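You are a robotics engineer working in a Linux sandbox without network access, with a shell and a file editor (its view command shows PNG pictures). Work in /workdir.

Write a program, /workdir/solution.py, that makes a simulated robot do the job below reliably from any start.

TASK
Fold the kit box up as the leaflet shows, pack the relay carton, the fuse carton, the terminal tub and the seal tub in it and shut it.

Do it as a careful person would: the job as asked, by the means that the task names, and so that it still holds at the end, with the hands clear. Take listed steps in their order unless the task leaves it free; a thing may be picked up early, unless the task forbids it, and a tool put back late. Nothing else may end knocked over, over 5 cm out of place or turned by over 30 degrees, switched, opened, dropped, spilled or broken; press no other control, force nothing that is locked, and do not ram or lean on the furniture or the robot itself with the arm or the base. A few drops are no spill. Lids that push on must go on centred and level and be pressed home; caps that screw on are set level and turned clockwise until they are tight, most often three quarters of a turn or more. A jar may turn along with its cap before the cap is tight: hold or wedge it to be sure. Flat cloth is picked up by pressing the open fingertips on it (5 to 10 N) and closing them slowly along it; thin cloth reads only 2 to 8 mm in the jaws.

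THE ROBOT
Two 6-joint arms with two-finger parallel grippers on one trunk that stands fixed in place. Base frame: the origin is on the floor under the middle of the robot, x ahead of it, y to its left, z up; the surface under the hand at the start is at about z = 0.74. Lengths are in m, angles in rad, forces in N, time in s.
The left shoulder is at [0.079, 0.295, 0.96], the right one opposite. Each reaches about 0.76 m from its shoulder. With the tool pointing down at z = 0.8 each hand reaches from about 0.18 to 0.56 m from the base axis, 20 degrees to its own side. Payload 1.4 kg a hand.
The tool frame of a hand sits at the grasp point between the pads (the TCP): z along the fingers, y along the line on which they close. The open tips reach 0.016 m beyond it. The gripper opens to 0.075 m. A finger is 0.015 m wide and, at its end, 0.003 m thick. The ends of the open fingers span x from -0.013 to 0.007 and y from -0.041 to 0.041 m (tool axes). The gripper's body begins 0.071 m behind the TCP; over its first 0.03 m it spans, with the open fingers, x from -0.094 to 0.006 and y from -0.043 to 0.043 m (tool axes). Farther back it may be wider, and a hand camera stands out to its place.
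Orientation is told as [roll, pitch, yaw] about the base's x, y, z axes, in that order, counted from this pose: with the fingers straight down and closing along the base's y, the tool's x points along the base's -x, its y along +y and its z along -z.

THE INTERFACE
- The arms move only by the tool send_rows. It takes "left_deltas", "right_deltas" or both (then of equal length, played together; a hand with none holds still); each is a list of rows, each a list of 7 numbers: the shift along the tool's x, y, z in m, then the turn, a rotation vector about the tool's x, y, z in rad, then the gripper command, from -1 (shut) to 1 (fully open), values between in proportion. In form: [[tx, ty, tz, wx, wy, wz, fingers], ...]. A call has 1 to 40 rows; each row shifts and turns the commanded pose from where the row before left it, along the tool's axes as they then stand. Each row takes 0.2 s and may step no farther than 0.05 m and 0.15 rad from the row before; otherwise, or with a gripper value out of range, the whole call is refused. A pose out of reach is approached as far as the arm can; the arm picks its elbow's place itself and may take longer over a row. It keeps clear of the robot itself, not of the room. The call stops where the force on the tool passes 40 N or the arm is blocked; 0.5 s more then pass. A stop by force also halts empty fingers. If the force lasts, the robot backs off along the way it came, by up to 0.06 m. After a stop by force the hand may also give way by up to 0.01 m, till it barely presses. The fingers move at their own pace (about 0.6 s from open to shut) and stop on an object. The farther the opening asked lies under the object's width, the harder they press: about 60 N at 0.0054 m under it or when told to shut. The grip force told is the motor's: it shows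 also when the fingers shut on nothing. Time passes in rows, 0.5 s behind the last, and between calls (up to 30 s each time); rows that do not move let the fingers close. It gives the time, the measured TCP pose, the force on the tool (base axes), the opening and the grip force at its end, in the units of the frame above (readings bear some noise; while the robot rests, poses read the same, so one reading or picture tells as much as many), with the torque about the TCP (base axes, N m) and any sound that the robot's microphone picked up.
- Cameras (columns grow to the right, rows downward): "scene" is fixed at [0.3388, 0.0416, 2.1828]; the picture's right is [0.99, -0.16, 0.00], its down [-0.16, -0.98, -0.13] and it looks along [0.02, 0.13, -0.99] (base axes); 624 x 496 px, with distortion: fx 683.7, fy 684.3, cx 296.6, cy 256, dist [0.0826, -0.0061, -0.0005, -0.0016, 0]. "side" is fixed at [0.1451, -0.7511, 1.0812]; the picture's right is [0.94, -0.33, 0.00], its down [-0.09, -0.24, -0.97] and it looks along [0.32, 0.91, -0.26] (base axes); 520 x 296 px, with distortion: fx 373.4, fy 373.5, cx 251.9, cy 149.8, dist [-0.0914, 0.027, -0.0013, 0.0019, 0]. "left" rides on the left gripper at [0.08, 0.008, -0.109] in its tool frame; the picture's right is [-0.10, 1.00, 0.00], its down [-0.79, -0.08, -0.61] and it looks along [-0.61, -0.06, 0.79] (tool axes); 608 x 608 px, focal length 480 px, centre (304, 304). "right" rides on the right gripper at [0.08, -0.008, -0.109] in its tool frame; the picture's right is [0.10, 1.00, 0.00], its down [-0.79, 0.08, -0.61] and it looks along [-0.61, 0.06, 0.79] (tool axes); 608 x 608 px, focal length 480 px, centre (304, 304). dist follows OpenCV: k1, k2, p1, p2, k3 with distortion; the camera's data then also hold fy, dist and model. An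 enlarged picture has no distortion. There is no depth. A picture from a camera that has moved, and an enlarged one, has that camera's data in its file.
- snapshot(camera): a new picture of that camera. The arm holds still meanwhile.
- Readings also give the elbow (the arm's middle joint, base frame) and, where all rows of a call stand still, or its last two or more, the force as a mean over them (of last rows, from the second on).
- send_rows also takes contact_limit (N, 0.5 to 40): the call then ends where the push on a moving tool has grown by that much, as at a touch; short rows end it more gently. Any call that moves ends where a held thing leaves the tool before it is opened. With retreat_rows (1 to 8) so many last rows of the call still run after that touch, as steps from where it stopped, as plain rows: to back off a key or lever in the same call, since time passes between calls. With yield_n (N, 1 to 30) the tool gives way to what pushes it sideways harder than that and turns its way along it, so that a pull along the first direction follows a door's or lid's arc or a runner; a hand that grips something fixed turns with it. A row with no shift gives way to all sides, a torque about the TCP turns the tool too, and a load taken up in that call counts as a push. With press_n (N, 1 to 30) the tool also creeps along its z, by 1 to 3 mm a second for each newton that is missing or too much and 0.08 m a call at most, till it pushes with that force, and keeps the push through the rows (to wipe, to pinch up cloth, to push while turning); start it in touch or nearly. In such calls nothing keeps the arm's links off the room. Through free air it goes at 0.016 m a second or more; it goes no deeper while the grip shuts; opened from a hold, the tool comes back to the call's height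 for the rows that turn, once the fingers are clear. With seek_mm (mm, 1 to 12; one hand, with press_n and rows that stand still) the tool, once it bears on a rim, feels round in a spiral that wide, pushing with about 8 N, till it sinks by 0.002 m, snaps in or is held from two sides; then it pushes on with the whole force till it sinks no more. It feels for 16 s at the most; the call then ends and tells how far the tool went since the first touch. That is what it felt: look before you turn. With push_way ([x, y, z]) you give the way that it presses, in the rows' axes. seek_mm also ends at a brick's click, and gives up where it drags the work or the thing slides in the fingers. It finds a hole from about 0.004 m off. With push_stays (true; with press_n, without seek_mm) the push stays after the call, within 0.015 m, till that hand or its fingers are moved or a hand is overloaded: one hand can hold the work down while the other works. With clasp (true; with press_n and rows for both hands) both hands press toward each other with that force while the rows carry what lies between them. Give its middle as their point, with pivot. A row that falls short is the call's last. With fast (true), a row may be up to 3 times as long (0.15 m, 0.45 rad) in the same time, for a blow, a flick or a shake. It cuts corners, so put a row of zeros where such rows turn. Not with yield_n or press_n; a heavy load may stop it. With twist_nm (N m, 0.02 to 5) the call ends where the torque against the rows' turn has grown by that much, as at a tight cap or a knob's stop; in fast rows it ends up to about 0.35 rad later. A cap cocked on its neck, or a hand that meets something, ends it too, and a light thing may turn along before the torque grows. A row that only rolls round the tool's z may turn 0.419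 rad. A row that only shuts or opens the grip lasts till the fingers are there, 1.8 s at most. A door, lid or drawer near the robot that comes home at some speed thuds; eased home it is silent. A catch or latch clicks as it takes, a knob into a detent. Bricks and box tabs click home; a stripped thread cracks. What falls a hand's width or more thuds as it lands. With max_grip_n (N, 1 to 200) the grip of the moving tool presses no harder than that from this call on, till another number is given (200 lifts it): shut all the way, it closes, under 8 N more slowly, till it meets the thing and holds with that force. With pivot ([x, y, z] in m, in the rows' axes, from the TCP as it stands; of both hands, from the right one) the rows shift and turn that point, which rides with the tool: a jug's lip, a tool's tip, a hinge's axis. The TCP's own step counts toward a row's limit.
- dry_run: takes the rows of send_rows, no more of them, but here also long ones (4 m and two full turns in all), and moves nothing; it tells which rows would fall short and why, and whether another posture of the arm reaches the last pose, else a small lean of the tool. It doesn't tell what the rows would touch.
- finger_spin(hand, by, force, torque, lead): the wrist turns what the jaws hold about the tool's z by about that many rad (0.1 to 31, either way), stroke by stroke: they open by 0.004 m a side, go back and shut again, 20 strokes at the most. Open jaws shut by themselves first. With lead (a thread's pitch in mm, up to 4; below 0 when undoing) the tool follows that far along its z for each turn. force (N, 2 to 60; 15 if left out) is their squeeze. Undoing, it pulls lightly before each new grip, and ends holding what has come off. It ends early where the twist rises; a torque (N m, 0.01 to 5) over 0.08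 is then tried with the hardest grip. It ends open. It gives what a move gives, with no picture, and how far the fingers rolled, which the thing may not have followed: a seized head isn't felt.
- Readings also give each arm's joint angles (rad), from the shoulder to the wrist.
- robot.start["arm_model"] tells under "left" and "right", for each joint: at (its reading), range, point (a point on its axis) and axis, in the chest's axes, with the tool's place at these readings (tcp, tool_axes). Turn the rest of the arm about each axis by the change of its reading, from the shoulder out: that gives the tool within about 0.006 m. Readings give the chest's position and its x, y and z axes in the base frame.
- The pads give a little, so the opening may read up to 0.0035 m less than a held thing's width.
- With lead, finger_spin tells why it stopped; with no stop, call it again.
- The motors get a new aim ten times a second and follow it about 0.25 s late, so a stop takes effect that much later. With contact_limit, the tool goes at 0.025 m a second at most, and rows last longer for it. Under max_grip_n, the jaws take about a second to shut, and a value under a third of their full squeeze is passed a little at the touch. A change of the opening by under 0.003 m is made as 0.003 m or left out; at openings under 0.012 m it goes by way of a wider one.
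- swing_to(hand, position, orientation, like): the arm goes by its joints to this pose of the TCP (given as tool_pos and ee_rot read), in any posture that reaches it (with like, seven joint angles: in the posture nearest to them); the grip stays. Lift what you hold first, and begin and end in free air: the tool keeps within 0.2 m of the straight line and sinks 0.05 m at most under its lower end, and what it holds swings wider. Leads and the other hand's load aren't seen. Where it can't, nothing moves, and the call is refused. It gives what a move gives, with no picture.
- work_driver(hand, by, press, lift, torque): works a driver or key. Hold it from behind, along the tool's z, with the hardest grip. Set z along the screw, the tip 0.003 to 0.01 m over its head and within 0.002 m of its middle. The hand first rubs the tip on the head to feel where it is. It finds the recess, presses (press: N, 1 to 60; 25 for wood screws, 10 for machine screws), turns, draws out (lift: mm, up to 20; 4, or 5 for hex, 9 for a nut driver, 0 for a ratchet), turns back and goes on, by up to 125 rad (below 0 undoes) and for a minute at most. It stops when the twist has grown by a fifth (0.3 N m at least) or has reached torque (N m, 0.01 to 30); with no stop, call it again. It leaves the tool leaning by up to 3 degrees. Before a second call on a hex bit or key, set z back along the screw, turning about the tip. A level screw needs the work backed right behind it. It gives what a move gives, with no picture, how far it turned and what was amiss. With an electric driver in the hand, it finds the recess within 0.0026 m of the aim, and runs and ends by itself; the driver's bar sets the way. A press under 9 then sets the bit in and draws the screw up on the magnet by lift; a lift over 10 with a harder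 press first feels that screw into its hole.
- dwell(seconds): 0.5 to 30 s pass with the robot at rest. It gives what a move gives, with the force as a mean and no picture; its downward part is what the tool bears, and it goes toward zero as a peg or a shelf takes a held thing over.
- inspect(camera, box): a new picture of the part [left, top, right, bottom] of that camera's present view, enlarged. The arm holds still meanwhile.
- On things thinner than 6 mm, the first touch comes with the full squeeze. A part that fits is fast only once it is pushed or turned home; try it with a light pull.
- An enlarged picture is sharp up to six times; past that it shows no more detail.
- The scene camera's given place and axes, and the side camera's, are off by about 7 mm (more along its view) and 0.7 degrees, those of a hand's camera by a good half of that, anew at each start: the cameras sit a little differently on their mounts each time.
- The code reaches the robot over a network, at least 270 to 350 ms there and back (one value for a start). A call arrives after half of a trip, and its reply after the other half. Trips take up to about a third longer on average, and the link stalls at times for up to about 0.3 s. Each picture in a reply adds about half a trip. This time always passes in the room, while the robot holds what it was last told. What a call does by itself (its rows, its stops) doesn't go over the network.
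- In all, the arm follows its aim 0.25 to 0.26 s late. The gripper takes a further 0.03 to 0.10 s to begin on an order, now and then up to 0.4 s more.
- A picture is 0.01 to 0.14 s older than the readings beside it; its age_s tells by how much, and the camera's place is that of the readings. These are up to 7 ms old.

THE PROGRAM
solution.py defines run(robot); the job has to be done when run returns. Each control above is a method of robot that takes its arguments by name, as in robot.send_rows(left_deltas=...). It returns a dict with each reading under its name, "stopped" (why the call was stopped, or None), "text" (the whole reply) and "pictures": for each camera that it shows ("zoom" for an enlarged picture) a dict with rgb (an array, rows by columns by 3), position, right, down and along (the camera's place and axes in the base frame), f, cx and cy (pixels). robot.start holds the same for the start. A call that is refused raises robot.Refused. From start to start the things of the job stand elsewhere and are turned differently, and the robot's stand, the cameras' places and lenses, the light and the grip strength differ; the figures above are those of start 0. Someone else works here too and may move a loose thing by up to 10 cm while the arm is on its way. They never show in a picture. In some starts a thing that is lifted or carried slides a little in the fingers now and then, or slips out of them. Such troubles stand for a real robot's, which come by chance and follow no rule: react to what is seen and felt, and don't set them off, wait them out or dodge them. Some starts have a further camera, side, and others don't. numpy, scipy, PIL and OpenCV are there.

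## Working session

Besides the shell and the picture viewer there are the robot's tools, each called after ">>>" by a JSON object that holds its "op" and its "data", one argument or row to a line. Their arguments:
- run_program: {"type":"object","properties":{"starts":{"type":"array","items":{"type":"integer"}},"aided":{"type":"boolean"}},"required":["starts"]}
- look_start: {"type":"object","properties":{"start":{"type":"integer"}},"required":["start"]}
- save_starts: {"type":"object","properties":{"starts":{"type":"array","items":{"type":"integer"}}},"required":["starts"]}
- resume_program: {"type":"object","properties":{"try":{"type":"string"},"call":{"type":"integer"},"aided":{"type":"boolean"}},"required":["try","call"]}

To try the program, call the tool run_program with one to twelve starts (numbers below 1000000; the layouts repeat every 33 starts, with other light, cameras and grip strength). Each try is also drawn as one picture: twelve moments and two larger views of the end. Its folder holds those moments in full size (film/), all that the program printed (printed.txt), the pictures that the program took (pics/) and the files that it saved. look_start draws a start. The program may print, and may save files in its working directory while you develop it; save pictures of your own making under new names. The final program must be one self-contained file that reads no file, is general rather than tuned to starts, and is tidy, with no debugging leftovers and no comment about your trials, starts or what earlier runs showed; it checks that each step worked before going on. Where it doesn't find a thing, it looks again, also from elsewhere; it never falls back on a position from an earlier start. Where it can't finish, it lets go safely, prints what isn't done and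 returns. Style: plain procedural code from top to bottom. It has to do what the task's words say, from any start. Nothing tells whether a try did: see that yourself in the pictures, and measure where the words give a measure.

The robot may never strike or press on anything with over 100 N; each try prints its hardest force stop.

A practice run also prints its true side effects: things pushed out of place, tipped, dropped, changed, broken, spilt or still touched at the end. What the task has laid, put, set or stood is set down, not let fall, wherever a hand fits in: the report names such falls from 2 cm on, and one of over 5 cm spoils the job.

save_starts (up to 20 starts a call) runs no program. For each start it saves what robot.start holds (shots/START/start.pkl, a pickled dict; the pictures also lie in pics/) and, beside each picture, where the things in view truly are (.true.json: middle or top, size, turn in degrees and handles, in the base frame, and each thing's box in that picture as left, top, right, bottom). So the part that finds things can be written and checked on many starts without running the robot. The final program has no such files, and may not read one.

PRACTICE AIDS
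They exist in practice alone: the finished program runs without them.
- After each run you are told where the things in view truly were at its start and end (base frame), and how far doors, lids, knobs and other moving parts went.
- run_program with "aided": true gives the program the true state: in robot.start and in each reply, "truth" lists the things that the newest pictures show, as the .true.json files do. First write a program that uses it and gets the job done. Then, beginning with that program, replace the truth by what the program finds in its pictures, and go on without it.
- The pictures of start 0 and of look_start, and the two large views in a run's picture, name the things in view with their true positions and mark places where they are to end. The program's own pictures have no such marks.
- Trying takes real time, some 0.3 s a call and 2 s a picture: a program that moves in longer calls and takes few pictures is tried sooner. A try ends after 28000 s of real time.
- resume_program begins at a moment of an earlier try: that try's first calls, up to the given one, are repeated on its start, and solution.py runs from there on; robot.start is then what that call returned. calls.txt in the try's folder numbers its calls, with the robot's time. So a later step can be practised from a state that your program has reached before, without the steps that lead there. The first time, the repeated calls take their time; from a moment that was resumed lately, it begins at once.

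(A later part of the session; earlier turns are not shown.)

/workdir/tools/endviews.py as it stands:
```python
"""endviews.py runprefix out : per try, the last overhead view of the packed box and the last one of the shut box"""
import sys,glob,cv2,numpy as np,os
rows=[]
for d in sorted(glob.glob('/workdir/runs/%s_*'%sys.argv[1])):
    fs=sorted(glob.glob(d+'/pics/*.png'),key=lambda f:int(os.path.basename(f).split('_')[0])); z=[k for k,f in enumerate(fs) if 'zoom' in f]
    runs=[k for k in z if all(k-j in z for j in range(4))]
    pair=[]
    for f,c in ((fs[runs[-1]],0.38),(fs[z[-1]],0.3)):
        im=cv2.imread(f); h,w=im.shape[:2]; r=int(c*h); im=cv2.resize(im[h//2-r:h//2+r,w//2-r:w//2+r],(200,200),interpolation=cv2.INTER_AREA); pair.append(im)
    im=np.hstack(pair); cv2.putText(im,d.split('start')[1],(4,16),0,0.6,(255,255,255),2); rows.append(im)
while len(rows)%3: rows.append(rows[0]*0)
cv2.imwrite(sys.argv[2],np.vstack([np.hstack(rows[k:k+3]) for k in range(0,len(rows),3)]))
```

```bash
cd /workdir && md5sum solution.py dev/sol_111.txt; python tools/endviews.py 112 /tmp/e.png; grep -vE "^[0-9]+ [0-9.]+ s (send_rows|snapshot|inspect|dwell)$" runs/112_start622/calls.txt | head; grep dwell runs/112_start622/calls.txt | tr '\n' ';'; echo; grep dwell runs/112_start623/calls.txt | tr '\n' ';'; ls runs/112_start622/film
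```

```text
cbb19f8b99bec6d883e98d51d7c51fec  solution.py
cbb19f8b99bec6d883e98d51d7c51fec  dev/sol_111.txt
174 308.2 s swing_to
177 312.5 s swing_to
340 752.6 s swing_to
343 756.9 s swing_to
458 1024.2 s swing_to
461 1030.9 s swing_to
40 65.4 s dwell;54 87.3 s dwell;72 119.2 s dwell;90 151.9 s dwell;107 181.3 s dwell;189 358.7 s dwell;212 432.5 s dwell;226 470.5 s dwell;231 498.9 s dwell;249 549.2 s dwell;254 577.5 s dwell;293 657.2 s dwell;384 842.3 s dwell;432 954.1 s dwell;451 1007.9 s dwell;472 1065.2 s dwell;492 1106.1 s dwell;511 1139.5 s dwell;528 1172.8 s dwell;547 1211.0 s dwell;591 1306.0 s dwell;
40 68.1 s dwell;56 95.3 s dwell;72 120.5 s dwell;92 156.9 s dwell;161 321.0 s dwell;181 387.0 s dwell;195 425.1 s dwell;200 453.4 s dwell;218 504.3 s dwell;223 532.7 s dwell;249 594.5 s dwell;360 838.1 s dwell;391 924.2 s dwell;413 983.7 s dwell;434 1041.5 s dwell;458 1092.6 s dwell;480 1134.7 s dwell;500 1175.2 s dwell;522 1221.4 s dwell;567 1321.7 s dwell;00_0s.png
01_41s.png
02_71s.png
03_118s.png
04_180s.png
05_286s.png
06_433s.png
07_613s.png
08_756s.png
09_935s.png
10_1095s.png
11_1333s.png
```

View /tmp/e.png

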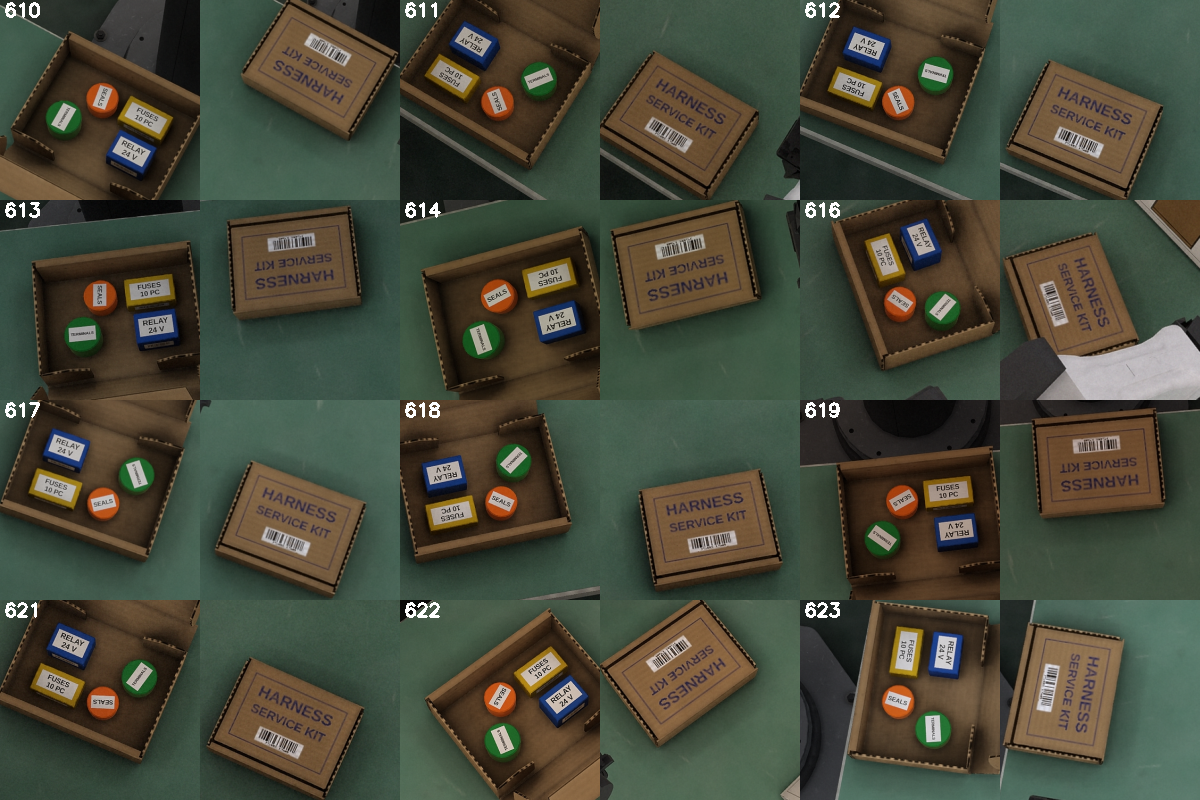

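```bash
cd /workdir && for d in runs/11[12]_*; do echo "${d##*start}: $(grep swing_to $d/calls.txt | cut -d' ' -f1,2 | tr '\n' ',')"; done; sed -n 140,190p runs/112_start622/calls.txt | sed 's/ s / /; s/send_rows/r/' | tr '\n' ';'; ls runs/112_start622/pics | grep png | sort -n | awk -F_ '$1>150 && $1<200' | tr '\n' ' '
```

```text
600: 322 735.8,325 740.4,
601: 126 241.4,128 246.3,338 789.1,341 793.7,
602: 284 679.5,287 683.9,
603: 323 746.3,326 750.7,
604: 350 782.6,353 787.0,452 1035.5,455 1042.2,492 1130.9,546 1231.6,
605: 317 722.6,320 727.0,
606: 285 679.6,288 683.9,
607: 307 708.3,310 712.5,398 937.4,401 944.2,
608: 445 979.4,448 983.9,560 1247.7,563 1254.1,
609: 285 661.5,288 665.8,
615: 192 375.2,195 379.7,328 746.3,331 750.6,
620: 118 214.9,120 219.3,362 821.9,365 826.2,466 1071.2,469 1077.5,
610: 298 681.2,301 685.5,402 929.3,405 936.0,
611: 288 695.8,291 700.5,
612: 124 224.6,126 230.9,373 864.5,376 869.1,461 1091.8,464 1098.6,
613: 285 661.2,288 665.7,
614: 302 701.8,305 706.2,390 926.2,393 932.7,
616: 281 663.0,284 667.4,
617: 263 626.4,266 630.7,
618: 281 660.7,284 665.2,
619: 261 617.9,264 622.2,349 841.2,352 848.0,
621: 303 720.9,306 725.7,
622: 174 308.2,177 312.5,340 752.6,343 756.9,458 1024.2,461 1030.9,
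623: 331 769.2,334 773.5,420 1000.0,423 1006.8,
140 239.0 snapshot;141 241.8 r;142 242.3 snapshot;143 246.8 r;144 247.1 snapshot;145 251.2 r;146 253.7 r;147 254.0 snapshot;148 256.9 r;149 257.2 snapshot;150 261.7 r;151 262.1 snapshot;152 264.9 r;153 266.3 r;154 269.7 r;155 271.2 r;156 274.6 r;157 277.4 r;158 277.7 snapshot;159 280.8 r;160 282.8 r;161 283.2 snapshot;162 286.0 r;163 291.7 r;164 292.0 snapshot;165 294.3 r;166 295.5 r;167 296.7 r;168 298.6 r;169 300.2 r;170 302.0 r;171 303.6 r;172 305.3 r;173 307.1 r;174 308.2 swing_to;175 309.8 r;176 311.4 r;177 312.5 swing_to;178 312.8 inspect;179 316.1 r;180 316.4 snapshot;181 319.4 r;182 321.4 r;183 321.8 snapshot;184 324.4 r;185 328.0 r;186 329.5 r;187 330.9 r;188 332.9 r;189 358.7 dwell;190 362.0 r;159_zoom.png 160_zoom.png 161_zoom.png 162_zoom.png 163_zoom.png 164_zoom.png 166_left.png 169_left.png 171_left.png 174_right.png 177_right.png 179_right.png 187_left.png 190_right.png 194_right.png 
```

```bash
cd /workdir && cat > solution.py <<'E'
def run(robot):
    r = robot.start
    print(r.get('stopped'), '|', r.get('left_wrist_force'), r.get('right_wrist_force'), r.get('left_tool_pos'), r.get('right_tool_pos'))
E
```

```text
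(no output)
```

>>> {"op": "resume_program", "data": {
  "try": "112_start622",
  "call": 165
}}

```text
start 622: the program ran to its end; ended at 294 s after 0 calls; force stops 1, the hardest at 40 N; side effects: kit box is still touched; picture: runs/113_start622/film.png
truly, at the start (base frame, m): kit box middle [0.297, -0.1, 0.741], turned -95.0 degrees; relay carton middle [0.507, 0.176, 0.755], turned -149.0 degrees; kit box inside top [0.299, -0.1, 0.743], turned -95.0 degrees; fuse carton middle [0.341, 0.222, 0.75], turned -113.0 degrees; terminal tub middle [0.382, -0.38, 0.753], turned -134.0 degrees; seal tub middle [0.431, -0.295, 0.751], turned 36.0 degrees; kit box left side middle [0.306, 0.008, 0.741], turned to 0.0 degrees (shut 90.0, open 0.0); kit box left front ear middle [0.216, 0.016, 0.741], turned to -0.0 degrees (shut 90.0, open 0.0); kit box right side middle [0.288, -0.207, 0.741], turned to 0.0 degrees (shut 90.0, open 0.0); kit box left back ear middle [0.393, 0.001, 0.741], turned to 0.0 degrees (shut 90.0, open 0.0); kit box right back ear middle [0.375, -0.214, 0.741], turned to 0.0 degrees (shut 90.0, open 0.0); kit box front wall middle [0.209, -0.092, 0.741], turned to -0.0 degrees (shut 90.0, open 0.0); kit box wall top middle [0.184, -0.09, 0.741], turned to -0.0 degrees (shut 90.0, open 0.0); kit box right front ear middle [0.198, -0.2, 0.741], turned to -0.0 degrees (shut 90.0, open 0.0); kit box inner wall middle [0.16, -0.088, 0.741], turned to -0.0 degrees (shut 90.0, open 0.0); kit box back wall middle [0.385, -0.107, 0.741], turned to -0.0 degrees (shut 90.0, open 0.0)
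truly, at the end (base frame, m): kit box middle [0.393, -0.101, 0.742], turned -100.0 degrees; relay carton middle [0.403, 0.322, 0.755], turned -175.0 degrees; kit box inside top [0.395, -0.101, 0.743], turned -100.0 degrees; fuse carton middle [0.407, 0.235, 0.75], turned 170.0 degrees; terminal tub middle [0.375, -0.444, 0.753], turned -40.0 degrees; seal tub middle [0.373, -0.357, 0.751], turned 115.0 degrees; kit box right side middle [0.375, -0.206, 0.748], turned to 18.2 degrees (shut 90.0, open 0.0); kit box left side middle [0.411, 0.006, 0.742], turned to 0.1 degrees (shut 90.0, open 0.0); kit box right back ear middle [0.462, -0.221, 0.748], turned to 0.0 degrees (shut 90.0, open 0.0); kit box right front ear middle [0.286, -0.191, 0.748], turned to 0.0 degrees (shut 90.0, open 0.0); kit box front wall middle [0.306, -0.086, 0.742], turned to 0.0 degrees (shut 90.0, open 0.0); kit box back wall middle [0.48, -0.116, 0.742], turned to 0.0 degrees (shut 90.0, open 0.0); kit box left back ear middle [0.498, -0.009, 0.742], turned to 0.0 degrees (shut 90.0, open 0.0); kit box left front ear middle [0.322, 0.021, 0.742], turned to 0.0 degrees (shut 90.0, open 0.0); kit box wall top middle [0.282, -0.082, 0.742], turned to 0.0 degrees (shut 90.0, open 0.0); kit box inner wall middle [0.258, -0.078, 0.742], turned to -0.0 degrees (shut 90.0, open 0.0)
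truly, parts that move: kit box left side turns from 90 (shut) to 0 (open) degrees: 0 at the start, -0.1 to 0.1 on the way, 0.1 at the end; kit box left front ear turns from 90 (shut) to 0 (open) degrees: -0 at the start, -0 to -0 on the way, 0 at the end; kit box right side turns from 90 (shut) to 0 (open) degrees: 0 at the start, 0 to 21 on the way, 18.2 at the end; kit box left back ear turns from 90 (shut) to 0 (open) degrees: 0 at the start, 0 to 0 on the way, 0 at the end; kit box right back ear turns from 90 (shut) to 0 (open) degrees: 0 at the start, 0 to 0 on the way, 0 at the end; kit box front wall turns from 90 (shut) to 0 (open) degrees: -0 at the start, -0 to -0 on the way, 0 at the end; kit box wall top turns from 90 (shut) to 0 (open) degrees: -0 at the start, -0 to -0 on the way, 0 at the end; kit box right front ear turns from 90 (shut) to 0 (open) degrees: -0 at the start, -0 to -0 on the way, 0 at the end
stopped in row 6 (right hand): the force on the tool passed its limit at 40 N (the readings are from after the stop); the commanded pose is now the measured one | [1.2, 0.0, 1.3] [-0.1, 0.1, 0.1] [0.3969, -0.0654, 0.763] [0.3747, -0.2203, 0.7636]
```

```bash
cd /workdir && cp dev/sol_111.txt solution.py && md5sum solution.py
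```

```text
cbb19f8b99bec6d883e98d51d7c51fec  solution.py
```

```bash
cd /workdir; md5sum solution.py dev/sol_111.txt
```

```text
cbb19f8b99bec6d883e98d51d7c51fec  solution.py
cbb19f8b99bec6d883e98d51d7c51fec  dev/sol_111.txt
```

>>> {"op": "run_program", "data": {
  "starts": [624,625,626,627,628,629,630,631,632,641,648,653]
}}

```text
start 624: the program ran to its end; ended at 1333 s after 574 calls; force stops 0; side effects: none; picture: runs/114_start624/film.png
truly, at the start (base frame, m): kit box middle [0.37, -0.126, 0.741], turned -115.0 degrees; relay carton middle [0.413, 0.096, 0.755], turned 112.0 degrees; kit box inside top [0.372, -0.127, 0.743], turned -115.0 degrees; fuse carton middle [0.271, 0.19, 0.75], turned -34.0 degrees; terminal tub middle [0.326, -0.334, 0.753], turned -169.0 degrees; seal tub middle [0.354, -0.423, 0.751], turned -105.0 degrees; kit box right back ear middle [0.403, -0.261, 0.741], turned to 0.0 degrees (shut 90.0, open 0.0); kit box right side middle [0.324, -0.224, 0.741], turned to 0.0 degrees (shut 90.0, open 0.0); kit box left front ear middle [0.335, 0.01, 0.741], turned to -0.0 degrees (shut 90.0, open 0.0); kit box inner wall middle [0.246, -0.067, 0.741], turned to 0.0 degrees (shut 90.0, open 0.0); kit box wall top middle [0.268, -0.078, 0.741], turned to -0.0 degrees (shut 90.0, open 0.0); kit box front wall middle [0.291, -0.088, 0.741], turned to -0.0 degrees (shut 90.0, open 0.0); kit box right lid wing middle [0.486, -0.289, 0.741], turned to 0.0 degrees (shut 90.0, open 0.0); kit box right front ear middle [0.243, -0.185, 0.741], turned to -0.0 degrees (shut 90.0, open 0.0); kit box left side middle [0.417, -0.028, 0.741], turned to 0.0 degrees (shut 90.0, open 0.0); kit box back wall middle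 [0.45, -0.164, 0.741], turned to -0.0 degrees (shut 90.0, open 0.0)
truly, at the end (base frame, m): kit box middle [0.373, -0.001, 0.741], turned -91.0 degrees; relay carton middle [0.398, 0.039, 0.758], turned 90.0 degrees; kit box inside top [0.375, -0.001, 0.743], turned -91.0 degrees; terminal tub middle [0.391, -0.047, 0.756], turned 91.0 degrees; seal tub middle [0.348, -0.02, 0.754], turned 104.0 degrees; kit box left front ear middle [0.311, 0.06, 0.763], turned to 89.5 degrees (shut 90.0, open 0.0); kit box left side middle [0.374, 0.086, 0.763], turned to 89.3 degrees (shut 90.0, open 0.0); kit box right side middle [0.373, -0.087, 0.763], turned to 89.3 degrees (shut 90.0, open 0.0); kit box left lid wing middle [0.379, 0.081, 0.767], turned to 92.6 degrees (shut 90.0, open 0.0); kit box right lid wing middle [0.377, -0.082, 0.767], turned to 93.4 degrees (shut 90.0, open 0.0); kit box wall top middle [0.31, 0.0, 0.785], turned to 89.2 degrees (shut 90.0, open 0.0); kit box front wall middle [0.307, 0.0, 0.763], turned to 89.3 degrees (shut 90.0, open 0.0); kit box inner wall middle [0.314, 0.0, 0.763], turned to 89.8 degrees (shut 90.0, open 0.0); kit box lid flap middle [0.318, 0.0, 0.765], turned to 85.7 degrees (shut 90.0, open 0.0); kit box left back ear middle [0.438, 0.061, 0.763], turned to 89.3 degrees (shut 90.0, open 0.0); kit box right back ear middle [0.436, -0.064, 0.763], turned to 89.3 degrees (shut 90.0, open 0.0)
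truly, parts that move: kit box right back ear turns from 90 (shut) to 0 (open) degrees: 0 at the start, -24.3 to 156.2 on the way, 89.3 at the end; kit box right side turns from 90 (shut) to 0 (open) degrees: 0 at the start, 0 to 144.7 on the way, 89.3 at the end; kit box left front ear turns from 90 (shut) to 0 (open) degrees: -0 at the start, -20.7 to 148.7 on the way, 89.5 at the end; kit box inner wall turns from 90 (shut) to 0 (open) degrees: 0 at the start, 0 to 109.6 on the way, 89.8 at the end; kit box wall top turns from 90 (shut) to 0 (open) degrees: -0 at the start, -0 to 98 on the way, 89.2 at the end; kit box front wall turns from 90 (shut) to 0 (open) degrees: -0 at the start, -0 to 91.4 on the way, 89.3 at the end; kit box right lid wing turns from 90 (shut) to 0 (open) degrees: 0 at the start, 0 to 165.5 on the way, 93.4 at the end; kit box right front ear turns from 90 (shut) to 0 (open) degrees: -0 at the start, -24.4 to 148.6 on the way, 89.5 at the end
The box is folded, packed and shut.

start 625: the program ran to its end; ended at 1126 s after 494 calls; force stops 0; side effects: none; picture: runs/114_start625/film.png
truly, at the start (base frame, m): kit box middle [0.449, -0.089, 0.741], turned -93.0 degrees; relay carton middle [0.554, 0.172, 0.755], turned -77.0 degrees; kit box inside top [0.451, -0.089, 0.743], turned -93.0 degrees; fuse carton middle [0.398, 0.132, 0.75], turned 155.0 degrees; terminal tub middle [0.496, -0.476, 0.753], turned -68.0 degrees; seal tub middle [0.479, -0.356, 0.751], turned -120.0 degrees; kit box right front ear middle [0.352, -0.191, 0.741], turned to -0.0 degrees (shut 90.0, open 0.0); kit box right side middle [0.442, -0.197, 0.741], turned to 0.0 degrees (shut 90.0, open 0.0); kit box wall top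 middle [0.336, -0.082, 0.741], turned to -0.0 degrees (shut 90.0, open 0.0); kit box inner wall middle [0.312, -0.08, 0.741], turned to -0.0 degrees (shut 90.0, open 0.0); kit box front wall middle [0.361, -0.083, 0.741], turned to -0.0 degrees (shut 90.0, open 0.0); kit box right back ear middle [0.53, -0.202, 0.741], turned to 0.0 degrees (shut 90.0, open 0.0); kit box back wall middle [0.537, -0.094, 0.741], turned to -0.0 degrees (shut 90.0, open 0.0); kit box left front ear middle [0.365, 0.024, 0.741], turned to -0.0 degrees (shut 90.0, open 0.0); kit box left side middle [0.456, 0.019, 0.741], turned to 0.0 degrees (shut 90.0, open 0.0); kit box right lid wing middle [0.617, -0.197, 0.741], turned to 0.0 degrees (shut 90.0, open 0.0)
truly, at the end (base frame, m): kit box middle [0.378, 0.009, 0.741], turned -92.0 degrees; relay carton middle [0.402, 0.045, 0.758], turned -92.0 degrees; kit box inside top [0.38, 0.009, 0.743], turned -92.0 degrees; fuse carton middle [0.356, 0.044, 0.753], turned 88.0 degrees; terminal tub middle [0.398, -0.037, 0.756], turned 134.0 degrees; seal tub middle [0.356, -0.01, 0.754], turned 79.0 degrees; kit box left front ear middle [0.316, 0.071, 0.763], turned to 89.5 degrees (shut 90.0, open 0.0); kit box left side middle [0.381, 0.096, 0.763], turned to 89.1 degrees (shut 90.0, open 0.0); kit box left lid wing middle [0.385, 0.09, 0.768], turned to 92.1 degrees (shut 90.0, open 0.0); kit box right front ear middle [0.313, -0.049, 0.763], turned to 89.5 degrees (shut 90.0, open 0.0); kit box right side middle [0.375, -0.078, 0.763], turned to 89.1 degrees (shut 90.0, open 0.0); kit box right lid wing middle [0.38, -0.071, 0.769], turned to 97.1 degrees (shut 90.0, open 0.0); kit box wall top middle [0.314, 0.011, 0.785], turned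 to 88.5 degrees (shut 90.0, open 0.0); kit box front wall middle [0.311, 0.011, 0.763], turned to 89.3 degrees (shut 90.0, open 0.0); kit box lid flap middle [0.323, 0.011, 0.767], turned to 86.5 degrees (shut 90.0, open 0.0); kit box inner wall middle [0.318, 0.011, 0.764], turned to 90.6 degrees (shut 90.0, open 0.0)
truly, parts that move: kit box right front ear turns from 90 (shut) to 0 (open) degrees: -0 at the start, -24.2 to 145 on the way, 89.5 at the end; kit box right side turns from 90 (shut) to 0 (open) degrees: 0 at the start, -0.1 to 144.6 on the way, 89.1 at the end; kit box wall top turns from 90 (shut) to 0 (open) degrees: -0 at the start, -0 to 98 on the way, 88.5 at the end; kit box inner wall turns from 90 (shut) to 0 (open) degrees: -0 at the start, -0 to 110.9 on the way, 90.6 at the end; kit box front wall turns from 90 (shut) to 0 (open) degrees: -0 at the start, -0 to 90.7 on the way, 89.3 at the end; kit box right back ear turns from 90 (shut) to 0 (open) degrees: 0 at the start, -24.2 to 158.1 on the way, 89.3 at the end; kit box back wall turns from 90 (shut) to 0 (open) degrees: -0 at the start, -0.5 to 90.6 on the way, 87.1 at the end; kit box left front ear turns from 90 (shut) to 0 (open) degrees: -0 at the start, -24.3 to 146.6 on the way, 89.5 at the end
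The box is folded, packed and shut.

start 626: the program ran to its end; ended at 1281 s after 542 calls; force stops 0; side effects: none; picture: runs/114_start626/film.png
truly, at the start (base frame, m): kit box middle [0.481, -0.219, 0.741], turned -82.0 degrees; relay carton middle [0.382, -0.025, 0.755], turned -78.0 degrees; kit box inside top [0.482, -0.219, 0.743], turned -82.0 degrees; fuse carton middle [0.535, 0.153, 0.75], turned 11.0 degrees; terminal tub middle [0.316, -0.363, 0.753], turned 11.0 degrees; seal tub middle [0.316, -0.473, 0.751], turned -12.0 degrees; kit box inner wall middle [0.344, -0.239, 0.741], turned to 0.0 degrees (shut 90.0, open 0.0); kit box wall top middle [0.369, -0.235, 0.741], turned to -0.0 degrees (shut 90.0, open 0.0); kit box right front ear middle [0.407, -0.339, 0.741], turned to -0.0 degrees (shut 90.0, open 0.0); kit box front wall middle [0.393, -0.232, 0.741], turned to -0.0 degrees (shut 90.0, open 0.0); kit box right side middle [0.496, -0.326, 0.741], turned to 0.0 degrees (shut 90.0, open 0.0); kit box left front ear middle [0.375, -0.125, 0.741], turned to -0.0 degrees (shut 90.0, open 0.0); kit box left side middle [0.465, -0.112, 0.741], turned to 0.0 degrees (shut 90.0, open 0.0); kit box right back ear middle [0.583, -0.313, 0.741], turned to 0.0 degrees (shut 90.0, open 0.0); kit box back wall middle [0.568, -0.206, 0.741], turned to -0.0 degrees (shut 90.0, open 0.0); kit box left back ear middle [0.551, -0.099, 0.741], turned to 0.0 degrees (shut 90.0, open 0.0)
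truly, at the end (base frame, m): kit box middle [0.379, 0.004, 0.741], turned -91.0 degrees; relay carton middle [0.402, 0.041, 0.758], turned -89.0 degrees; kit box inside top [0.381, 0.004, 0.743], turned -91.0 degrees; fuse carton middle [0.355, 0.037, 0.753], turned -91.0 degrees; terminal tub middle [0.397, -0.042, 0.756], turned -115.0 degrees; seal tub middle [0.356, -0.016, 0.754], turned -163.0 degrees; kit box left front ear middle [0.317, 0.065, 0.763], turned to 89.5 degrees (shut 90.0, open 0.0); kit box left side middle [0.38, 0.091, 0.763], turned to 89.2 degrees (shut 90.0, open 0.0); kit box right front ear middle [0.314, -0.055, 0.763], turned to 89.5 degrees (shut 90.0, open 0.0); kit box left lid wing middle [0.385, 0.084, 0.768], turned to 97.0 degrees (shut 90.0, open 0.0); kit box right side middle [0.377, -0.083, 0.763], turned to 89.2 degrees (shut 90.0, open 0.0); kit box right lid wing middle [0.382, -0.077, 0.768], turned to 96.2 degrees (shut 90.0, open 0.0); kit box wall top middle [0.315, 0.005, 0.785], turned to 88.6 degrees (shut 90.0, open 0.0); kit box front wall middle [0.312, 0.005, 0.763], turned to 89.3 degrees (shut 90.0, open 0.0); kit box inner wall middle [0.319, 0.005, 0.764], turned to 90.4 degrees (shut 90.0, open 0.0); kit box lid flap middle [0.324, 0.005, 0.766], turned to 85.9 degrees (shut 90.0, open 0.0)
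truly, parts that move: kit box inner wall turns from 90 (shut) to 0 (open) degrees: 0 at the start, 0 to 110.1 on the way, 90.4 at the end; kit box wall top turns from 90 (shut) to 0 (open) degrees: -0 at the start, -0 to 98.2 on the way, 88.6 at the end; kit box right front ear turns from 90 (shut) to 0 (open) degrees: -0 at the start, -23.2 to 139.9 on the way, 89.5 at the end; kit box front wall turns from 90 (shut) to 0 (open) degrees: -0 at the start, -0 to 92 on the way, 89.3 at the end; kit box right side turns from 90 (shut) to 0 (open) degrees: 0 at the start, 0 to 144.2 on the way, 89.2 at the end; kit box left front ear turns from 90 (shut) to 0 (open) degrees: -0 at the start, -22.9 to 142.4 on the way, 89.5 at the end; kit box left side turns from 90 (shut) to 0 (open) degrees: 0 at the start, 0 to 144.2 on the way, 89.2 at the end; kit box right back ear turns from 90 (shut) to 0 (open) degrees: 0 at the start, -23.1 to 154.7 on the way, 89.3 at the end
The box is folded, packed and shut.

start 627: the program ran to its end; ended at 1178 s after 507 calls; force stops 0; side effects: none; picture: runs/114_start627/film.png
truly, at the start (base frame, m): kit box middle [0.438, 0.017, 0.741], turned -58.0 degrees; relay carton middle [0.48, 0.281, 0.755], turned 88.0 degrees; kit box inside top [0.44, 0.018, 0.743], turned -58.0 degrees; fuse carton middle [0.291, 0.241, 0.75], turned 20.0 degrees; terminal tub middle [0.332, -0.215, 0.753], turned -144.0 degrees; seal tub middle [0.605, -0.096, 0.751], turned 133.0 degrees; kit box inner wall middle [0.321, -0.055, 0.741], turned to 0.0 degrees (shut 90.0, open 0.0); kit box wall top middle [0.342, -0.042, 0.741], turned to -0.0 degrees (shut 90.0, open 0.0); kit box front wall middle [0.363, -0.029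, 0.741], turned to -0.0 degrees (shut 90.0, open 0.0); kit box right front ear middle [0.418, -0.122, 0.741], turned to -0.0 degrees (shut 90.0, open 0.0); kit box left side middle [0.382, 0.109, 0.741], turned to 0.0 degrees (shut 90.0, open 0.0); kit box left back ear middle [0.456, 0.155, 0.741], turned to 0.0 degrees (shut 90.0, open 0.0); kit box left front ear middle [0.305, 0.062, 0.741], turned to -0.0 degrees (shut 90.0, open 0.0); kit box right side middle [0.495, -0.075, 0.741], turned to 0.0 degrees (shut 90.0, open 0.0); kit box left lid wing middle [0.535, 0.192, 0.741], turned to 0.0 degrees (shut 90.0, open 0.0); kit box back wall middle [0.514, 0.063, 0.741], turned to -0.0 degrees (shut 90.0, open 0.0)
truly, at the end (base frame, m): kit box middle [0.384, 0.012, 0.741], turned -90.0 degrees; relay carton middle [0.41, 0.05, 0.758], turned 93.0 degrees; kit box inside top [0.386, 0.012, 0.743], turned -90.0 degrees; fuse carton middle [0.362, 0.047, 0.753], turned -90.0 degrees; terminal tub middle [0.405, -0.033, 0.756], turned 112.0 degrees; seal tub middle [0.361, -0.008, 0.754], turned -57.0 degrees; kit box left front ear middle [0.321, 0.072, 0.763], turned to 89.5 degrees (shut 90.0, open 0.0); kit box right front ear middle [0.32, -0.048, 0.763], turned to 89.5 degrees (shut 90.0, open 0.0); kit box left side middle [0.385, 0.099, 0.763], turned to 89.2 degrees (shut 90.0, open 0.0); kit box left lid wing middle [0.389, 0.092, 0.768], turned to 95.6 degrees (shut 90.0, open 0.0); kit box right side middle [0.384, -0.075, 0.763], turned to 89.2 degrees (shut 90.0, open 0.0); kit box right lid wing middle [0.388, -0.068, 0.768], turned to 96.5 degrees (shut 90.0, open 0.0); kit box wall top middle [0.321, 0.012, 0.785], turned to 89.5 degrees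 (shut 90.0, open 0.0); kit box front wall middle [0.317, 0.012, 0.763], turned to 89.3 degrees (shut 90.0, open 0.0); kit box lid flap middle [0.329, 0.012, 0.767], turned to 86.4 degrees (shut 90.0, open 0.0); kit box inner wall middle [0.324, 0.012, 0.763], turned to 89.5 degrees (shut 90.0, open 0.0)
truly, parts that move: kit box inner wall turns from 90 (shut) to 0 (open) degrees: 0 at the start, 0 to 109.9 on the way, 89.5 at the end; kit box wall top turns from 90 (shut) to 0 (open) degrees: -0 at the start, -0 to 98.4 on the way, 89.5 at the end; kit box front wall turns from 90 (shut) to 0 (open) degrees: -0 at the start, -0 to 91.5 on the way, 89.3 at the end; kit box right front ear turns from 90 (shut) to 0 (open) degrees: -0 at the start, -21.9 to 146.5 on the way, 89.5 at the end; kit box left side turns from 90 (shut) to 0 (open) degrees: 0 at the start, -0.1 to 143.9 on the way, 89.2 at the end; kit box left back ear turns from 90 (shut) to 0 (open) degrees: 0 at the start, -22.2 to 156.8 on the way, 89.3 at the end; kit box left front ear turns from 90 (shut) to 0 (open) degrees: -0 at the start, -22.2 to 140 on the way, 89.5 at the end; kit box right side turns from 90 (shut) to 0 (open) degrees: 0 at the start, -0.1 to 143.8 on the way, 89.2 at the end
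The box is folded, packed and shut.

start 628: the program ran to its end; ended at 1262 s after 544 calls; force stops 0; side effects: none; picture: runs/114_start628/film.png
truly, at the start (base frame, m): kit box middle [0.365, -0.138, 0.741], turned -94.0 degrees; relay carton middle [0.379, 0.165, 0.755], turned 36.0 degrees; kit box inside top [0.367, -0.138, 0.743], turned -94.0 degrees; fuse carton middle [0.418, 0.098, 0.75], turned 164.0 degrees; terminal tub middle [0.453, -0.335, 0.753], turned -108.0 degrees; seal tub middle [0.36, -0.313, 0.751], turned 23.0 degrees; kit box right side middle [0.359, -0.246, 0.741], turned to 0.0 degrees (shut 90.0, open 0.0); kit box right front ear middle [0.268, -0.24, 0.741], turned to -0.0 degrees (shut 90.0, open 0.0); kit box right back ear middle [0.446, -0.251, 0.741], turned to 0.0 degrees (shut 90.0, open 0.0); kit box front wall middle [0.277, -0.132, 0.741], turned to -0.0 degrees (shut 90.0, open 0.0); kit box wall top middle [0.252, -0.131, 0.741], turned to -0.0 degrees (shut 90.0, open 0.0); kit box inner wall middle [0.228, -0.129, 0.741], turned to 0.0 degrees (shut 90.0, open 0.0); kit box back wall middle [0.454, -0.144, 0.741], turned to -0.0 degrees (shut 90.0, open 0.0); kit box right lid wing middle [0.533, -0.247, 0.741], turned to 0.0 degrees (shut 90.0, open 0.0); kit box lid middle [0.536, -0.149, 0.741], turned to -0.0 degrees (shut 90.0, open 0.0); kit box left side middle [0.372, -0.03, 0.741], turned to 0.0 degrees (shut 90.0, open 0.0)
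truly, at the end (base frame, m): kit box middle [0.39, 0.002, 0.741], turned -90.0 degrees; relay carton middle [0.41, 0.038, 0.758], turned -90.0 degrees; kit box inside top [0.392, 0.002, 0.743], turned -90.0 degrees; fuse carton middle [0.365, 0.035, 0.753], turned 90.0 degrees; terminal tub middle [0.41, -0.042, 0.756], turned 144.0 degrees; seal tub middle [0.368, -0.019, 0.754], turned -62.0 degrees; kit box left front ear middle [0.326, 0.062, 0.763], turned to 89.5 degrees (shut 90.0, open 0.0); kit box right front ear middle [0.327, -0.058, 0.763], turned to 89.5 degrees (shut 90.0, open 0.0); kit box left side middle [0.39, 0.089, 0.763], turned to 89.1 degrees (shut 90.0, open 0.0); kit box right side middle [0.39, -0.085, 0.763], turned to 89.1 degrees (shut 90.0, open 0.0); kit box left lid wing middle [0.394, 0.082, 0.769], turned to 97.6 degrees (shut 90.0, open 0.0); kit box right lid wing middle [0.395, -0.079, 0.768], turned to 94.2 degrees (shut 90.0, open 0.0); kit box wall top middle [0.326, 0.002, 0.785], turned to 88.5 degrees (shut 90.0, open 0.0); kit box front wall middle [0.323, 0.002, 0.763], turned to 89.3 degrees (shut 90.0, open 0.0); kit box lid flap middle [0.335, 0.002, 0.767], turned to 86.5 degrees (shut 90.0, open 0.0); kit box inner wall middle [0.33, 0.002, 0.764], turned to 90.5 degrees (shut 90.0, open 0.0)
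truly, parts that move: kit box right side turns from 90 (shut) to 0 (open) degrees: 0 at the start, -0.1 to 142.9 on the way, 89.1 at the end; kit box right front ear turns from 90 (shut) to 0 (open) degrees: -0 at the start, -19.4 to 146.9 on the way, 89.5 at the end; kit box right back ear turns from 90 (shut) to 0 (open) degrees: 0 at the start, -19.4 to 155.8 on the way, 89.3 at the end; kit box front wall turns from 90 (shut) to 0 (open) degrees: -0 at the start, -0 to 91.5 on the way, 89.3 at the end; kit box wall top turns from 90 (shut) to 0 (open) degrees: -0 at the start, -0 to 98.3 on the way, 88.5 at the end; kit box inner wall turns from 90 (shut) to 0 (open) degrees: 0 at the start, 0 to 110.4 on the way, 90.5 at the end; kit box back wall turns from 90 (shut) to 0 (open) degrees: -0 at the start, -0.4 to 90.7 on the way, 87.1 at the end; kit box right lid wing turns from 90 (shut) to 0 (open) degrees: 0 at the start, 0 to 163.7 on the way, 94.2 at the end
The box is folded, packed and shut.

start 629: the program ran to its end; ended at 1177 s after 493 calls; force stops 0; side effects: none; picture: runs/114_start629/film.png
truly, at the start (base frame, m): kit box middle [0.444, 0.012, 0.741], turned -74.0 degrees; relay carton middle [0.414, 0.277, 0.755], turned 76.0 degrees; kit box inside top [0.446, 0.012, 0.743], turned -74.0 degrees; fuse carton middle [0.516, 0.301, 0.75], turned -23.0 degrees; terminal tub middle [0.356, -0.194, 0.753], turned -150.0 degrees; seal tub middle [0.526, -0.25, 0.751], turned 46.0 degrees; kit box left front ear middle [0.328, 0.091, 0.741], turned to -0.0 degrees (shut 90.0, open 0.0); kit box left side middle [0.415, 0.116, 0.741], turned to 0.0 degrees (shut 90.0, open 0.0); kit box wall top middle [0.335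, -0.019, 0.741], turned to -0.0 degrees (shut 90.0, open 0.0); kit box front wall middle [0.359, -0.012, 0.741], turned to -0.0 degrees (shut 90.0, open 0.0); kit box inner wall middle [0.312, -0.026, 0.741], turned to -0.0 degrees (shut 90.0, open 0.0); kit box left back ear middle [0.499, 0.139, 0.741], turned to 0.0 degrees (shut 90.0, open 0.0); kit box back wall middle [0.529, 0.036, 0.741], turned to -0.0 degrees (shut 90.0, open 0.0); kit box right front ear middle [0.387, -0.117, 0.741], turned to -0.0 degrees (shut 90.0, open 0.0); kit box left lid wing middle [0.585, 0.153, 0.741], turned to 0.0 degrees (shut 90.0, open 0.0); kit box right side middle [0.474, -0.092, 0.741], turned to 0.0 degrees (shut 90.0, open 0.0)
truly, at the end (base frame, m): kit box middle [0.374, 0.003, 0.741], turned -91.0 degrees; relay carton middle [0.397, 0.041, 0.758], turned 88.0 degrees; kit box inside top [0.376, 0.003, 0.743], turned -91.0 degrees; fuse carton middle [0.351, 0.04, 0.753], turned -91.0 degrees; terminal tub middle [0.392, -0.041, 0.756], turned 85.0 degrees; seal tub middle [0.349, -0.016, 0.754], turned -57.0 degrees; kit box left front ear middle [0.312, 0.064, 0.763], turned to 89.5 degrees (shut 90.0, open 0.0); kit box right front ear middle [0.31, -0.055, 0.763], turned to 89.5 degrees (shut 90.0, open 0.0); kit box left side middle [0.376, 0.09, 0.763], turned to 89.1 degrees (shut 90.0, open 0.0); kit box left lid wing middle [0.38, 0.084, 0.769], turned to 95.8 degrees (shut 90.0, open 0.0); kit box right side middle [0.373, -0.083, 0.763], turned to 89.1 degrees (shut 90.0, open 0.0); kit box right lid wing middle [0.378, -0.077, 0.769], turned to 97.6 degrees (shut 90.0, open 0.0); kit box wall top middle [0.311, 0.004, 0.785], turned to 88.7 degrees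 (shut 90.0, open 0.0); kit box front wall middle [0.308, 0.004, 0.763], turned to 89.3 degrees (shut 90.0, open 0.0); kit box lid flap middle [0.319, 0.004, 0.767], turned to 86.5 degrees (shut 90.0, open 0.0); kit box inner wall middle [0.315, 0.004, 0.764], turned to 90.3 degrees (shut 90.0, open 0.0)
truly, parts that move: kit box left front ear turns from 90 (shut) to 0 (open) degrees: -0 at the start, -21.2 to 149.5 on the way, 89.5 at the end; kit box left side turns from 90 (shut) to 0 (open) degrees: 0 at the start, 0 to 143.5 on the way, 89.1 at the end; kit box wall top turns from 90 (shut) to 0 (open) degrees: -0 at the start, -0 to 98.4 on the way, 88.7 at the end; kit box front wall turns from 90 (shut) to 0 (open) degrees: -0 at the start, -0 to 91.9 on the way, 89.3 at the end; kit box inner wall turns from 90 (shut) to 0 (open) degrees: -0 at the start, -0 to 109.4 on the way, 90.3 at the end; kit box left back ear turns from 90 (shut) to 0 (open) degrees: 0 at the start, -21.2 to 155.7 on the way, 89.3 at the end; kit box back wall turns from 90 (shut) to 0 (open) degrees: -0 at the start, -0.4 to 90.6 on the way, 87.1 at the end; kit box right front ear turns from 90 (shut) to 0 (open) degrees: -0 at the start, -23.7 to 144 on the way, 89.5 at the end
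The box is folded, packed and shut.

start 630: the program ran to its end; ended at 1244 s after 533 calls; force stops 0; side effects: none; picture: runs/114_start630/film.png
truly, at the start (base frame, m): kit box middle [0.423, -0.036, 0.741], turned -80.0 degrees; relay carton middle [0.474, 0.204, 0.755], turned 44.0 degrees; kit box inside top [0.425, -0.035, 0.743], turned -80.0 degrees; fuse carton middle [0.354, 0.131, 0.75], turned 147.0 degrees; terminal tub middle [0.435, -0.233, 0.753], turned -59.0 degrees; seal tub middle [0.307, -0.234, 0.751], turned -17.0 degrees; kit box left front ear middle [0.315, 0.055, 0.741], turned to -0.0 degrees (shut 90.0, open 0.0); kit box left side middle [0.404, 0.071, 0.741], turned to 0.0 degrees (shut 90.0, open 0.0); kit box front wall middle [0.336, -0.051, 0.741], turned to -0.0 degrees (shut 90.0, open 0.0); kit box wall top middle [0.312, -0.055, 0.741], turned to -0.0 degrees (shut 90.0, open 0.0); kit box inner wall middle [0.287, -0.059, 0.741], turned to 0.0 degrees (shut 90.0, open 0.0); kit box right front ear middle [0.353, -0.158, 0.741], turned to -0.0 degrees (shut 90.0, open 0.0); kit box left back ear middle [0.491, 0.086, 0.741], turned to 0.0 degrees (shut 90.0, open 0.0); kit box right side middle [0.442, -0.142, 0.741], turned to 0.0 degrees (shut 90.0, open 0.0); kit box back wall middle [0.51, -0.021, 0.741], turned to -0.0 degrees (shut 90.0, open 0.0); kit box left lid wing middle [0.578, 0.091, 0.741], turned to 0.0 degrees (shut 90.0, open 0.0)
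truly, at the end (base frame, m): kit box middle [0.375, 0.001, 0.741], turned -91.0 degrees; relay carton middle [0.397, 0.035, 0.758], turned -91.0 degrees; kit box inside top [0.377, 0.001, 0.743], turned -91.0 degrees; fuse carton middle [0.35, 0.035, 0.753], turned 89.0 degrees; terminal tub middle [0.393, -0.042, 0.756], turned -65.0 degrees; kit box left front ear middle [0.313, 0.062, 0.763], turned to 89.5 degrees (shut 90.0, open 0.0); kit box left side middle [0.377, 0.088, 0.763], turned to 89.1 degrees (shut 90.0, open 0.0); kit box right front ear middle [0.311, -0.057, 0.763], turned to 89.5 degrees (shut 90.0, open 0.0); kit box left lid wing middle [0.381, 0.081, 0.769], turned to 97.4 degrees (shut 90.0, open 0.0); kit box right side middle [0.374, -0.085, 0.763], turned to 89.1 degrees (shut 90.0, open 0.0); kit box right lid wing middle [0.379, -0.078, 0.769], turned to 97.6 degrees (shut 90.0, open 0.0); kit box wall top middle [0.312, 0.002, 0.785], turned to 88.7 degrees (shut 90.0, open 0.0); kit box front wall middle [0.309, 0.002, 0.763], turned to 89.3 degrees (shut 90.0, open 0.0); kit box lid flap middle [0.32, 0.002, 0.767], turned to 86.5 degrees (shut 90.0, open 0.0); kit box inner wall middle [0.316, 0.002, 0.764], turned to 90.4 degrees (shut 90.0, open 0.0); kit box left back ear middle [0.44, 0.063, 0.763], turned to 89.3 degrees (shut 90.0, open 0.0)
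truly, parts that move: kit box left front ear turns from 90 (shut) to 0 (open) degrees: -0 at the start, -27.9 to 138.4 on the way, 89.5 at the end; kit box left side turns from 90 (shut) to 0 (open) degrees: 0 at the start, -0.1 to 146.5 on the way, 89.1 at the end; kit box front wall turns from 90 (shut) to 0 (open) degrees: -0 at the start, -0 to 91.6 on the way, 89.3 at the end; kit box wall top turns from 90 (shut) to 0 (open) degrees: -0 at the start, -0 to 98 on the way, 88.7 at the end; kit box inner wall turns from 90 (shut) to 0 (open) degrees: 0 at the start, 0 to 110.7 on the way, 90.4 at the end; kit box right front ear turns from 90 (shut) to 0 (open) degrees: -0 at the start, -25.9 to 143.6 on the way, 89.5 at the end; kit box left back ear turns from 90 (shut) to 0 (open) degrees: 0 at the start, -27.9 to 158.4 on the way, 89.3 at the end; kit box right side turns from 90 (shut) to 0 (open) degrees: 0 at the start, -0.1 to 145.2 on the way, 89.1 at the end
The box is folded, packed and shut.

start 631: the program ran to its end; ended at 1328 s after 581 calls; force stops 0; side effects: none; picture: runs/114_start631/film.png
truly, at the start (base frame, m): kit box middle [0.365, -0.086, 0.741], turned -95.0 degrees; relay carton middle [0.383, 0.11, 0.755], turned 104.0 degrees; kit box inside top [0.367, -0.086, 0.743], turned -95.0 degrees; fuse carton middle [0.391, 0.245, 0.75], turned 31.0 degrees; terminal tub middle [0.304, -0.295, 0.753], turned 93.0 degrees; seal tub middle [0.492, -0.377, 0.751], turned -161.0 degrees; kit box left front ear middle [0.286, 0.03, 0.741], turned to -0.0 degrees (shut 90.0, open 0.0); kit box left side middle [0.375, 0.022, 0.741], turned to 0.0 degrees (shut 90.0, open 0.0); kit box wall top middle [0.253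, -0.075, 0.741], turned to -0.0 degrees (shut 90.0, open 0.0); kit box front wall middle [0.277, -0.077, 0.741], turned to -0.0 degrees (shut 90.0, open 0.0); kit box inner wall middle [0.228, -0.073, 0.741], turned to -0.0 degrees (shut 90.0, open 0.0); kit box right front ear middle [0.265, -0.185, 0.741], turned to -0.0 degrees (shut 90.0, open 0.0); kit box right side middle [0.355, -0.193, 0.741], turned to 0.0 degrees (shut 90.0, open 0.0); kit box right back ear middle [0.442, -0.201, 0.741], turned to 0.0 degrees (shut 90.0, open 0.0); kit box left back ear middle [0.463, 0.013, 0.741], turned to 0.0 degrees (shut 90.0, open 0.0); kit box back wall middle [0.453, -0.094, 0.741], turned to -0.0 degrees (shut 90.0, open 0.0)
truly, at the end (base frame, m): kit box middle [0.38, 0.004, 0.741], turned -90.0 degrees; relay carton middle [0.401, 0.04, 0.758], turned 90.0 degrees; kit box inside top [0.382, 0.004, 0.743], turned -90.0 degrees; terminal tub middle [0.401, -0.041, 0.756], turned -15.0 degrees; seal tub middle [0.357, -0.016, 0.754], turned 104.0 degrees; kit box left front ear middle [0.317, 0.064, 0.763], turned to 89.5 degrees (shut 90.0, open 0.0); kit box right front ear middle [0.316, -0.056, 0.763], turned to 89.5 degrees (shut 90.0, open 0.0); kit box left side middle [0.38, 0.091, 0.763], turned to 89.1 degrees (shut 90.0, open 0.0); kit box right side middle [0.38, -0.083, 0.763], turned to 89.1 degrees (shut 90.0, open 0.0); kit box left lid wing middle [0.385, 0.085, 0.768], turned to 95.1 degrees (shut 90.0, open 0.0); kit box right lid wing middle [0.384, -0.077, 0.768], turned to 94.8 degrees (shut 90.0, open 0.0); kit box wall top middle [0.316, 0.004, 0.785], turned to 88.7 degrees (shut 90.0, open 0.0); kit box front wall middle [0.313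, 0.004, 0.763], turned to 89.3 degrees (shut 90.0, open 0.0); kit box lid flap middle [0.325, 0.004, 0.767], turned to 86.5 degrees (shut 90.0, open 0.0); kit box inner wall middle [0.32, 0.004, 0.764], turned to 90.3 degrees (shut 90.0, open 0.0); kit box left back ear middle [0.444, 0.066, 0.763], turned to 89.3 degrees (shut 90.0, open 0.0)
truly, parts that move: kit box left front ear turns from 90 (shut) to 0 (open) degrees: -0 at the start, -24.2 to 144.5 on the way, 89.5 at the end; kit box left side turns from 90 (shut) to 0 (open) degrees: 0 at the start, 0 to 144.6 on the way, 89.1 at the end; kit box wall top turns from 90 (shut) to 0 (open) degrees: -0 at the start, -0 to 98.1 on the way, 88.7 at the end; kit box front wall turns from 90 (shut) to 0 (open) degrees: -0 at the start, -0 to 90.8 on the way, 89.3 at the end; kit box inner wall turns from 90 (shut) to 0 (open) degrees: -0 at the start, -0 to 110.4 on the way, 90.3 at the end; kit box right front ear turns from 90 (shut) to 0 (open) degrees: -0 at the start, -25.2 to 146.5 on the way, 89.5 at the end; kit box right side turns from 90 (shut) to 0 (open) degrees: 0 at the start, 0 to 145 on the way, 89.1 at the end; kit box right back ear turns from 90 (shut) to 0 (open) degrees: 0 at the start, -25.1 to 157.6 on the way, 89.3 at the end
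The box is folded, packed and shut.

start 632: the program ran to its end; ended at 1338 s after 570 calls; force stops 0; side effects: none; picture: runs/114_start632/film.png
truly, at the start (base frame, m): kit box middle [0.506, -0.106, 0.741], turned -107.0 degrees; relay carton middle [0.564, 0.178, 0.755], turned -108.0 degrees; kit box inside top [0.507, -0.106, 0.743], turned -107.0 degrees; fuse carton middle [0.348, 0.057, 0.75], turned 69.0 degrees; terminal tub middle [0.306, -0.27, 0.753], turned 163.0 degrees; seal tub middle [0.373, -0.349, 0.751], turned -80.0 degrees; kit box right front ear middle [0.388, -0.183, 0.741], turned to -0.0 degrees (shut 90.0, open 0.0); kit box inner wall middle [0.374, -0.066, 0.741], turned to 0.0 degrees (shut 90.0, open 0.0); kit box right side middle [0.474, -0.209, 0.741], turned to 0.0 degrees (shut 90.0, open 0.0); kit box wall top middle [0.397, -0.073, 0.741], turned to -0.0 degrees (shut 90.0, open 0.0); kit box left front ear middle [0.451, 0.024, 0.741], turned to -0.0 degrees (shut 90.0, open 0.0); kit box front wall middle [0.421, -0.08, 0.741], turned to -0.0 degrees (shut 90.0, open 0.0); kit box right back ear middle [0.558, -0.235, 0.741], turned to 0.0 degrees (shut 90.0, open 0.0); kit box left side middle [0.537, -0.002, 0.741], turned to 0.0 degrees (shut 90.0, open 0.0); kit box back wall middle [0.59, -0.131, 0.741], turned to -0.0 degrees (shut 90.0, open 0.0); kit box right lid wing middle [0.644, -0.25, 0.741], turned to 0.0 degrees (shut 90.0, open 0.0)
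truly, at the end (base frame, m): kit box middle [0.372, 0.007, 0.741], turned -91.0 degrees; relay carton middle [0.394, 0.043, 0.758], turned -89.0 degrees; kit box inside top [0.374, 0.007, 0.743], turned -91.0 degrees; fuse carton middle [0.347, 0.044, 0.753], turned 89.0 degrees; terminal tub middle [0.393, -0.038, 0.756], turned 62.0 degrees; seal tub middle [0.348, -0.014, 0.754], turned 104.0 degrees; kit box left front ear middle [0.31, 0.067, 0.763], turned to 89.5 degrees (shut 90.0, open 0.0); kit box left side middle [0.373, 0.093, 0.763], turned to 89.7 degrees (shut 90.0, open 0.0); kit box right front ear middle [0.308, -0.052, 0.763], turned to 89.5 degrees (shut 90.0, open 0.0); kit box left lid wing middle [0.379, 0.088, 0.765], turned to 94.0 degrees (shut 90.0, open 0.0); kit box right side middle [0.371, -0.08, 0.763], turned to 89.7 degrees (shut 90.0, open 0.0); kit box right lid wing middle [0.376, -0.074, 0.765], turned to 93.1 degrees (shut 90.0, open 0.0); kit box wall top middle [0.309, 0.008, 0.785], turned to 87.9 degrees (shut 90.0, open 0.0); kit box front wall middle [0.305, 0.008, 0.763], turned to 89.3 degrees (shut 90.0, open 0.0); kit box inner wall middle [0.312, 0.008, 0.764], turned to 91.1 degrees (shut 90.0, open 0.0); kit box lid flap middle [0.317, 0.008, 0.761], turned to 83.7 degrees (shut 90.0, open 0.0)
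truly, parts that move: kit box right front ear turns from 90 (shut) to 0 (open) degrees: -0 at the start, -21.5 to 149.7 on the way, 89.5 at the end; kit box inner wall turns from 90 (shut) to 0 (open) degrees: 0 at the start, 0 to 110.7 on the way, 91.1 at the end; kit box right side turns from 90 (shut) to 0 (open) degrees: 0 at the start, 0 to 143.6 on the way, 89.7 at the end; kit box wall top turns from 90 (shut) to 0 (open) degrees: -0 at the start, -0 to 98.1 on the way, 87.9 at the end; kit box left front ear turns from 90 (shut) to 0 (open) degrees: -0 at the start, -22 to 146.2 on the way, 89.5 at the end; kit box front wall turns from 90 (shut) to 0 (open) degrees: -0 at the start, -0 to 91.3 on the way, 89.3 at the end; kit box right back ear turns from 90 (shut) to 0 (open) degrees: 0 at the start, -21.5 to 156.5 on the way, 89.4 at the end; kit box left side turns from 90 (shut) to 0 (open) degrees: 0 at the start, 0 to 143.8 on the way, 89.7 at the end
The box is folded, packed and shut.

start 641: the program ran to its end; ended at 1456 s after 673 calls; force stops 0; side effects: none; picture: runs/114_start641/film.png
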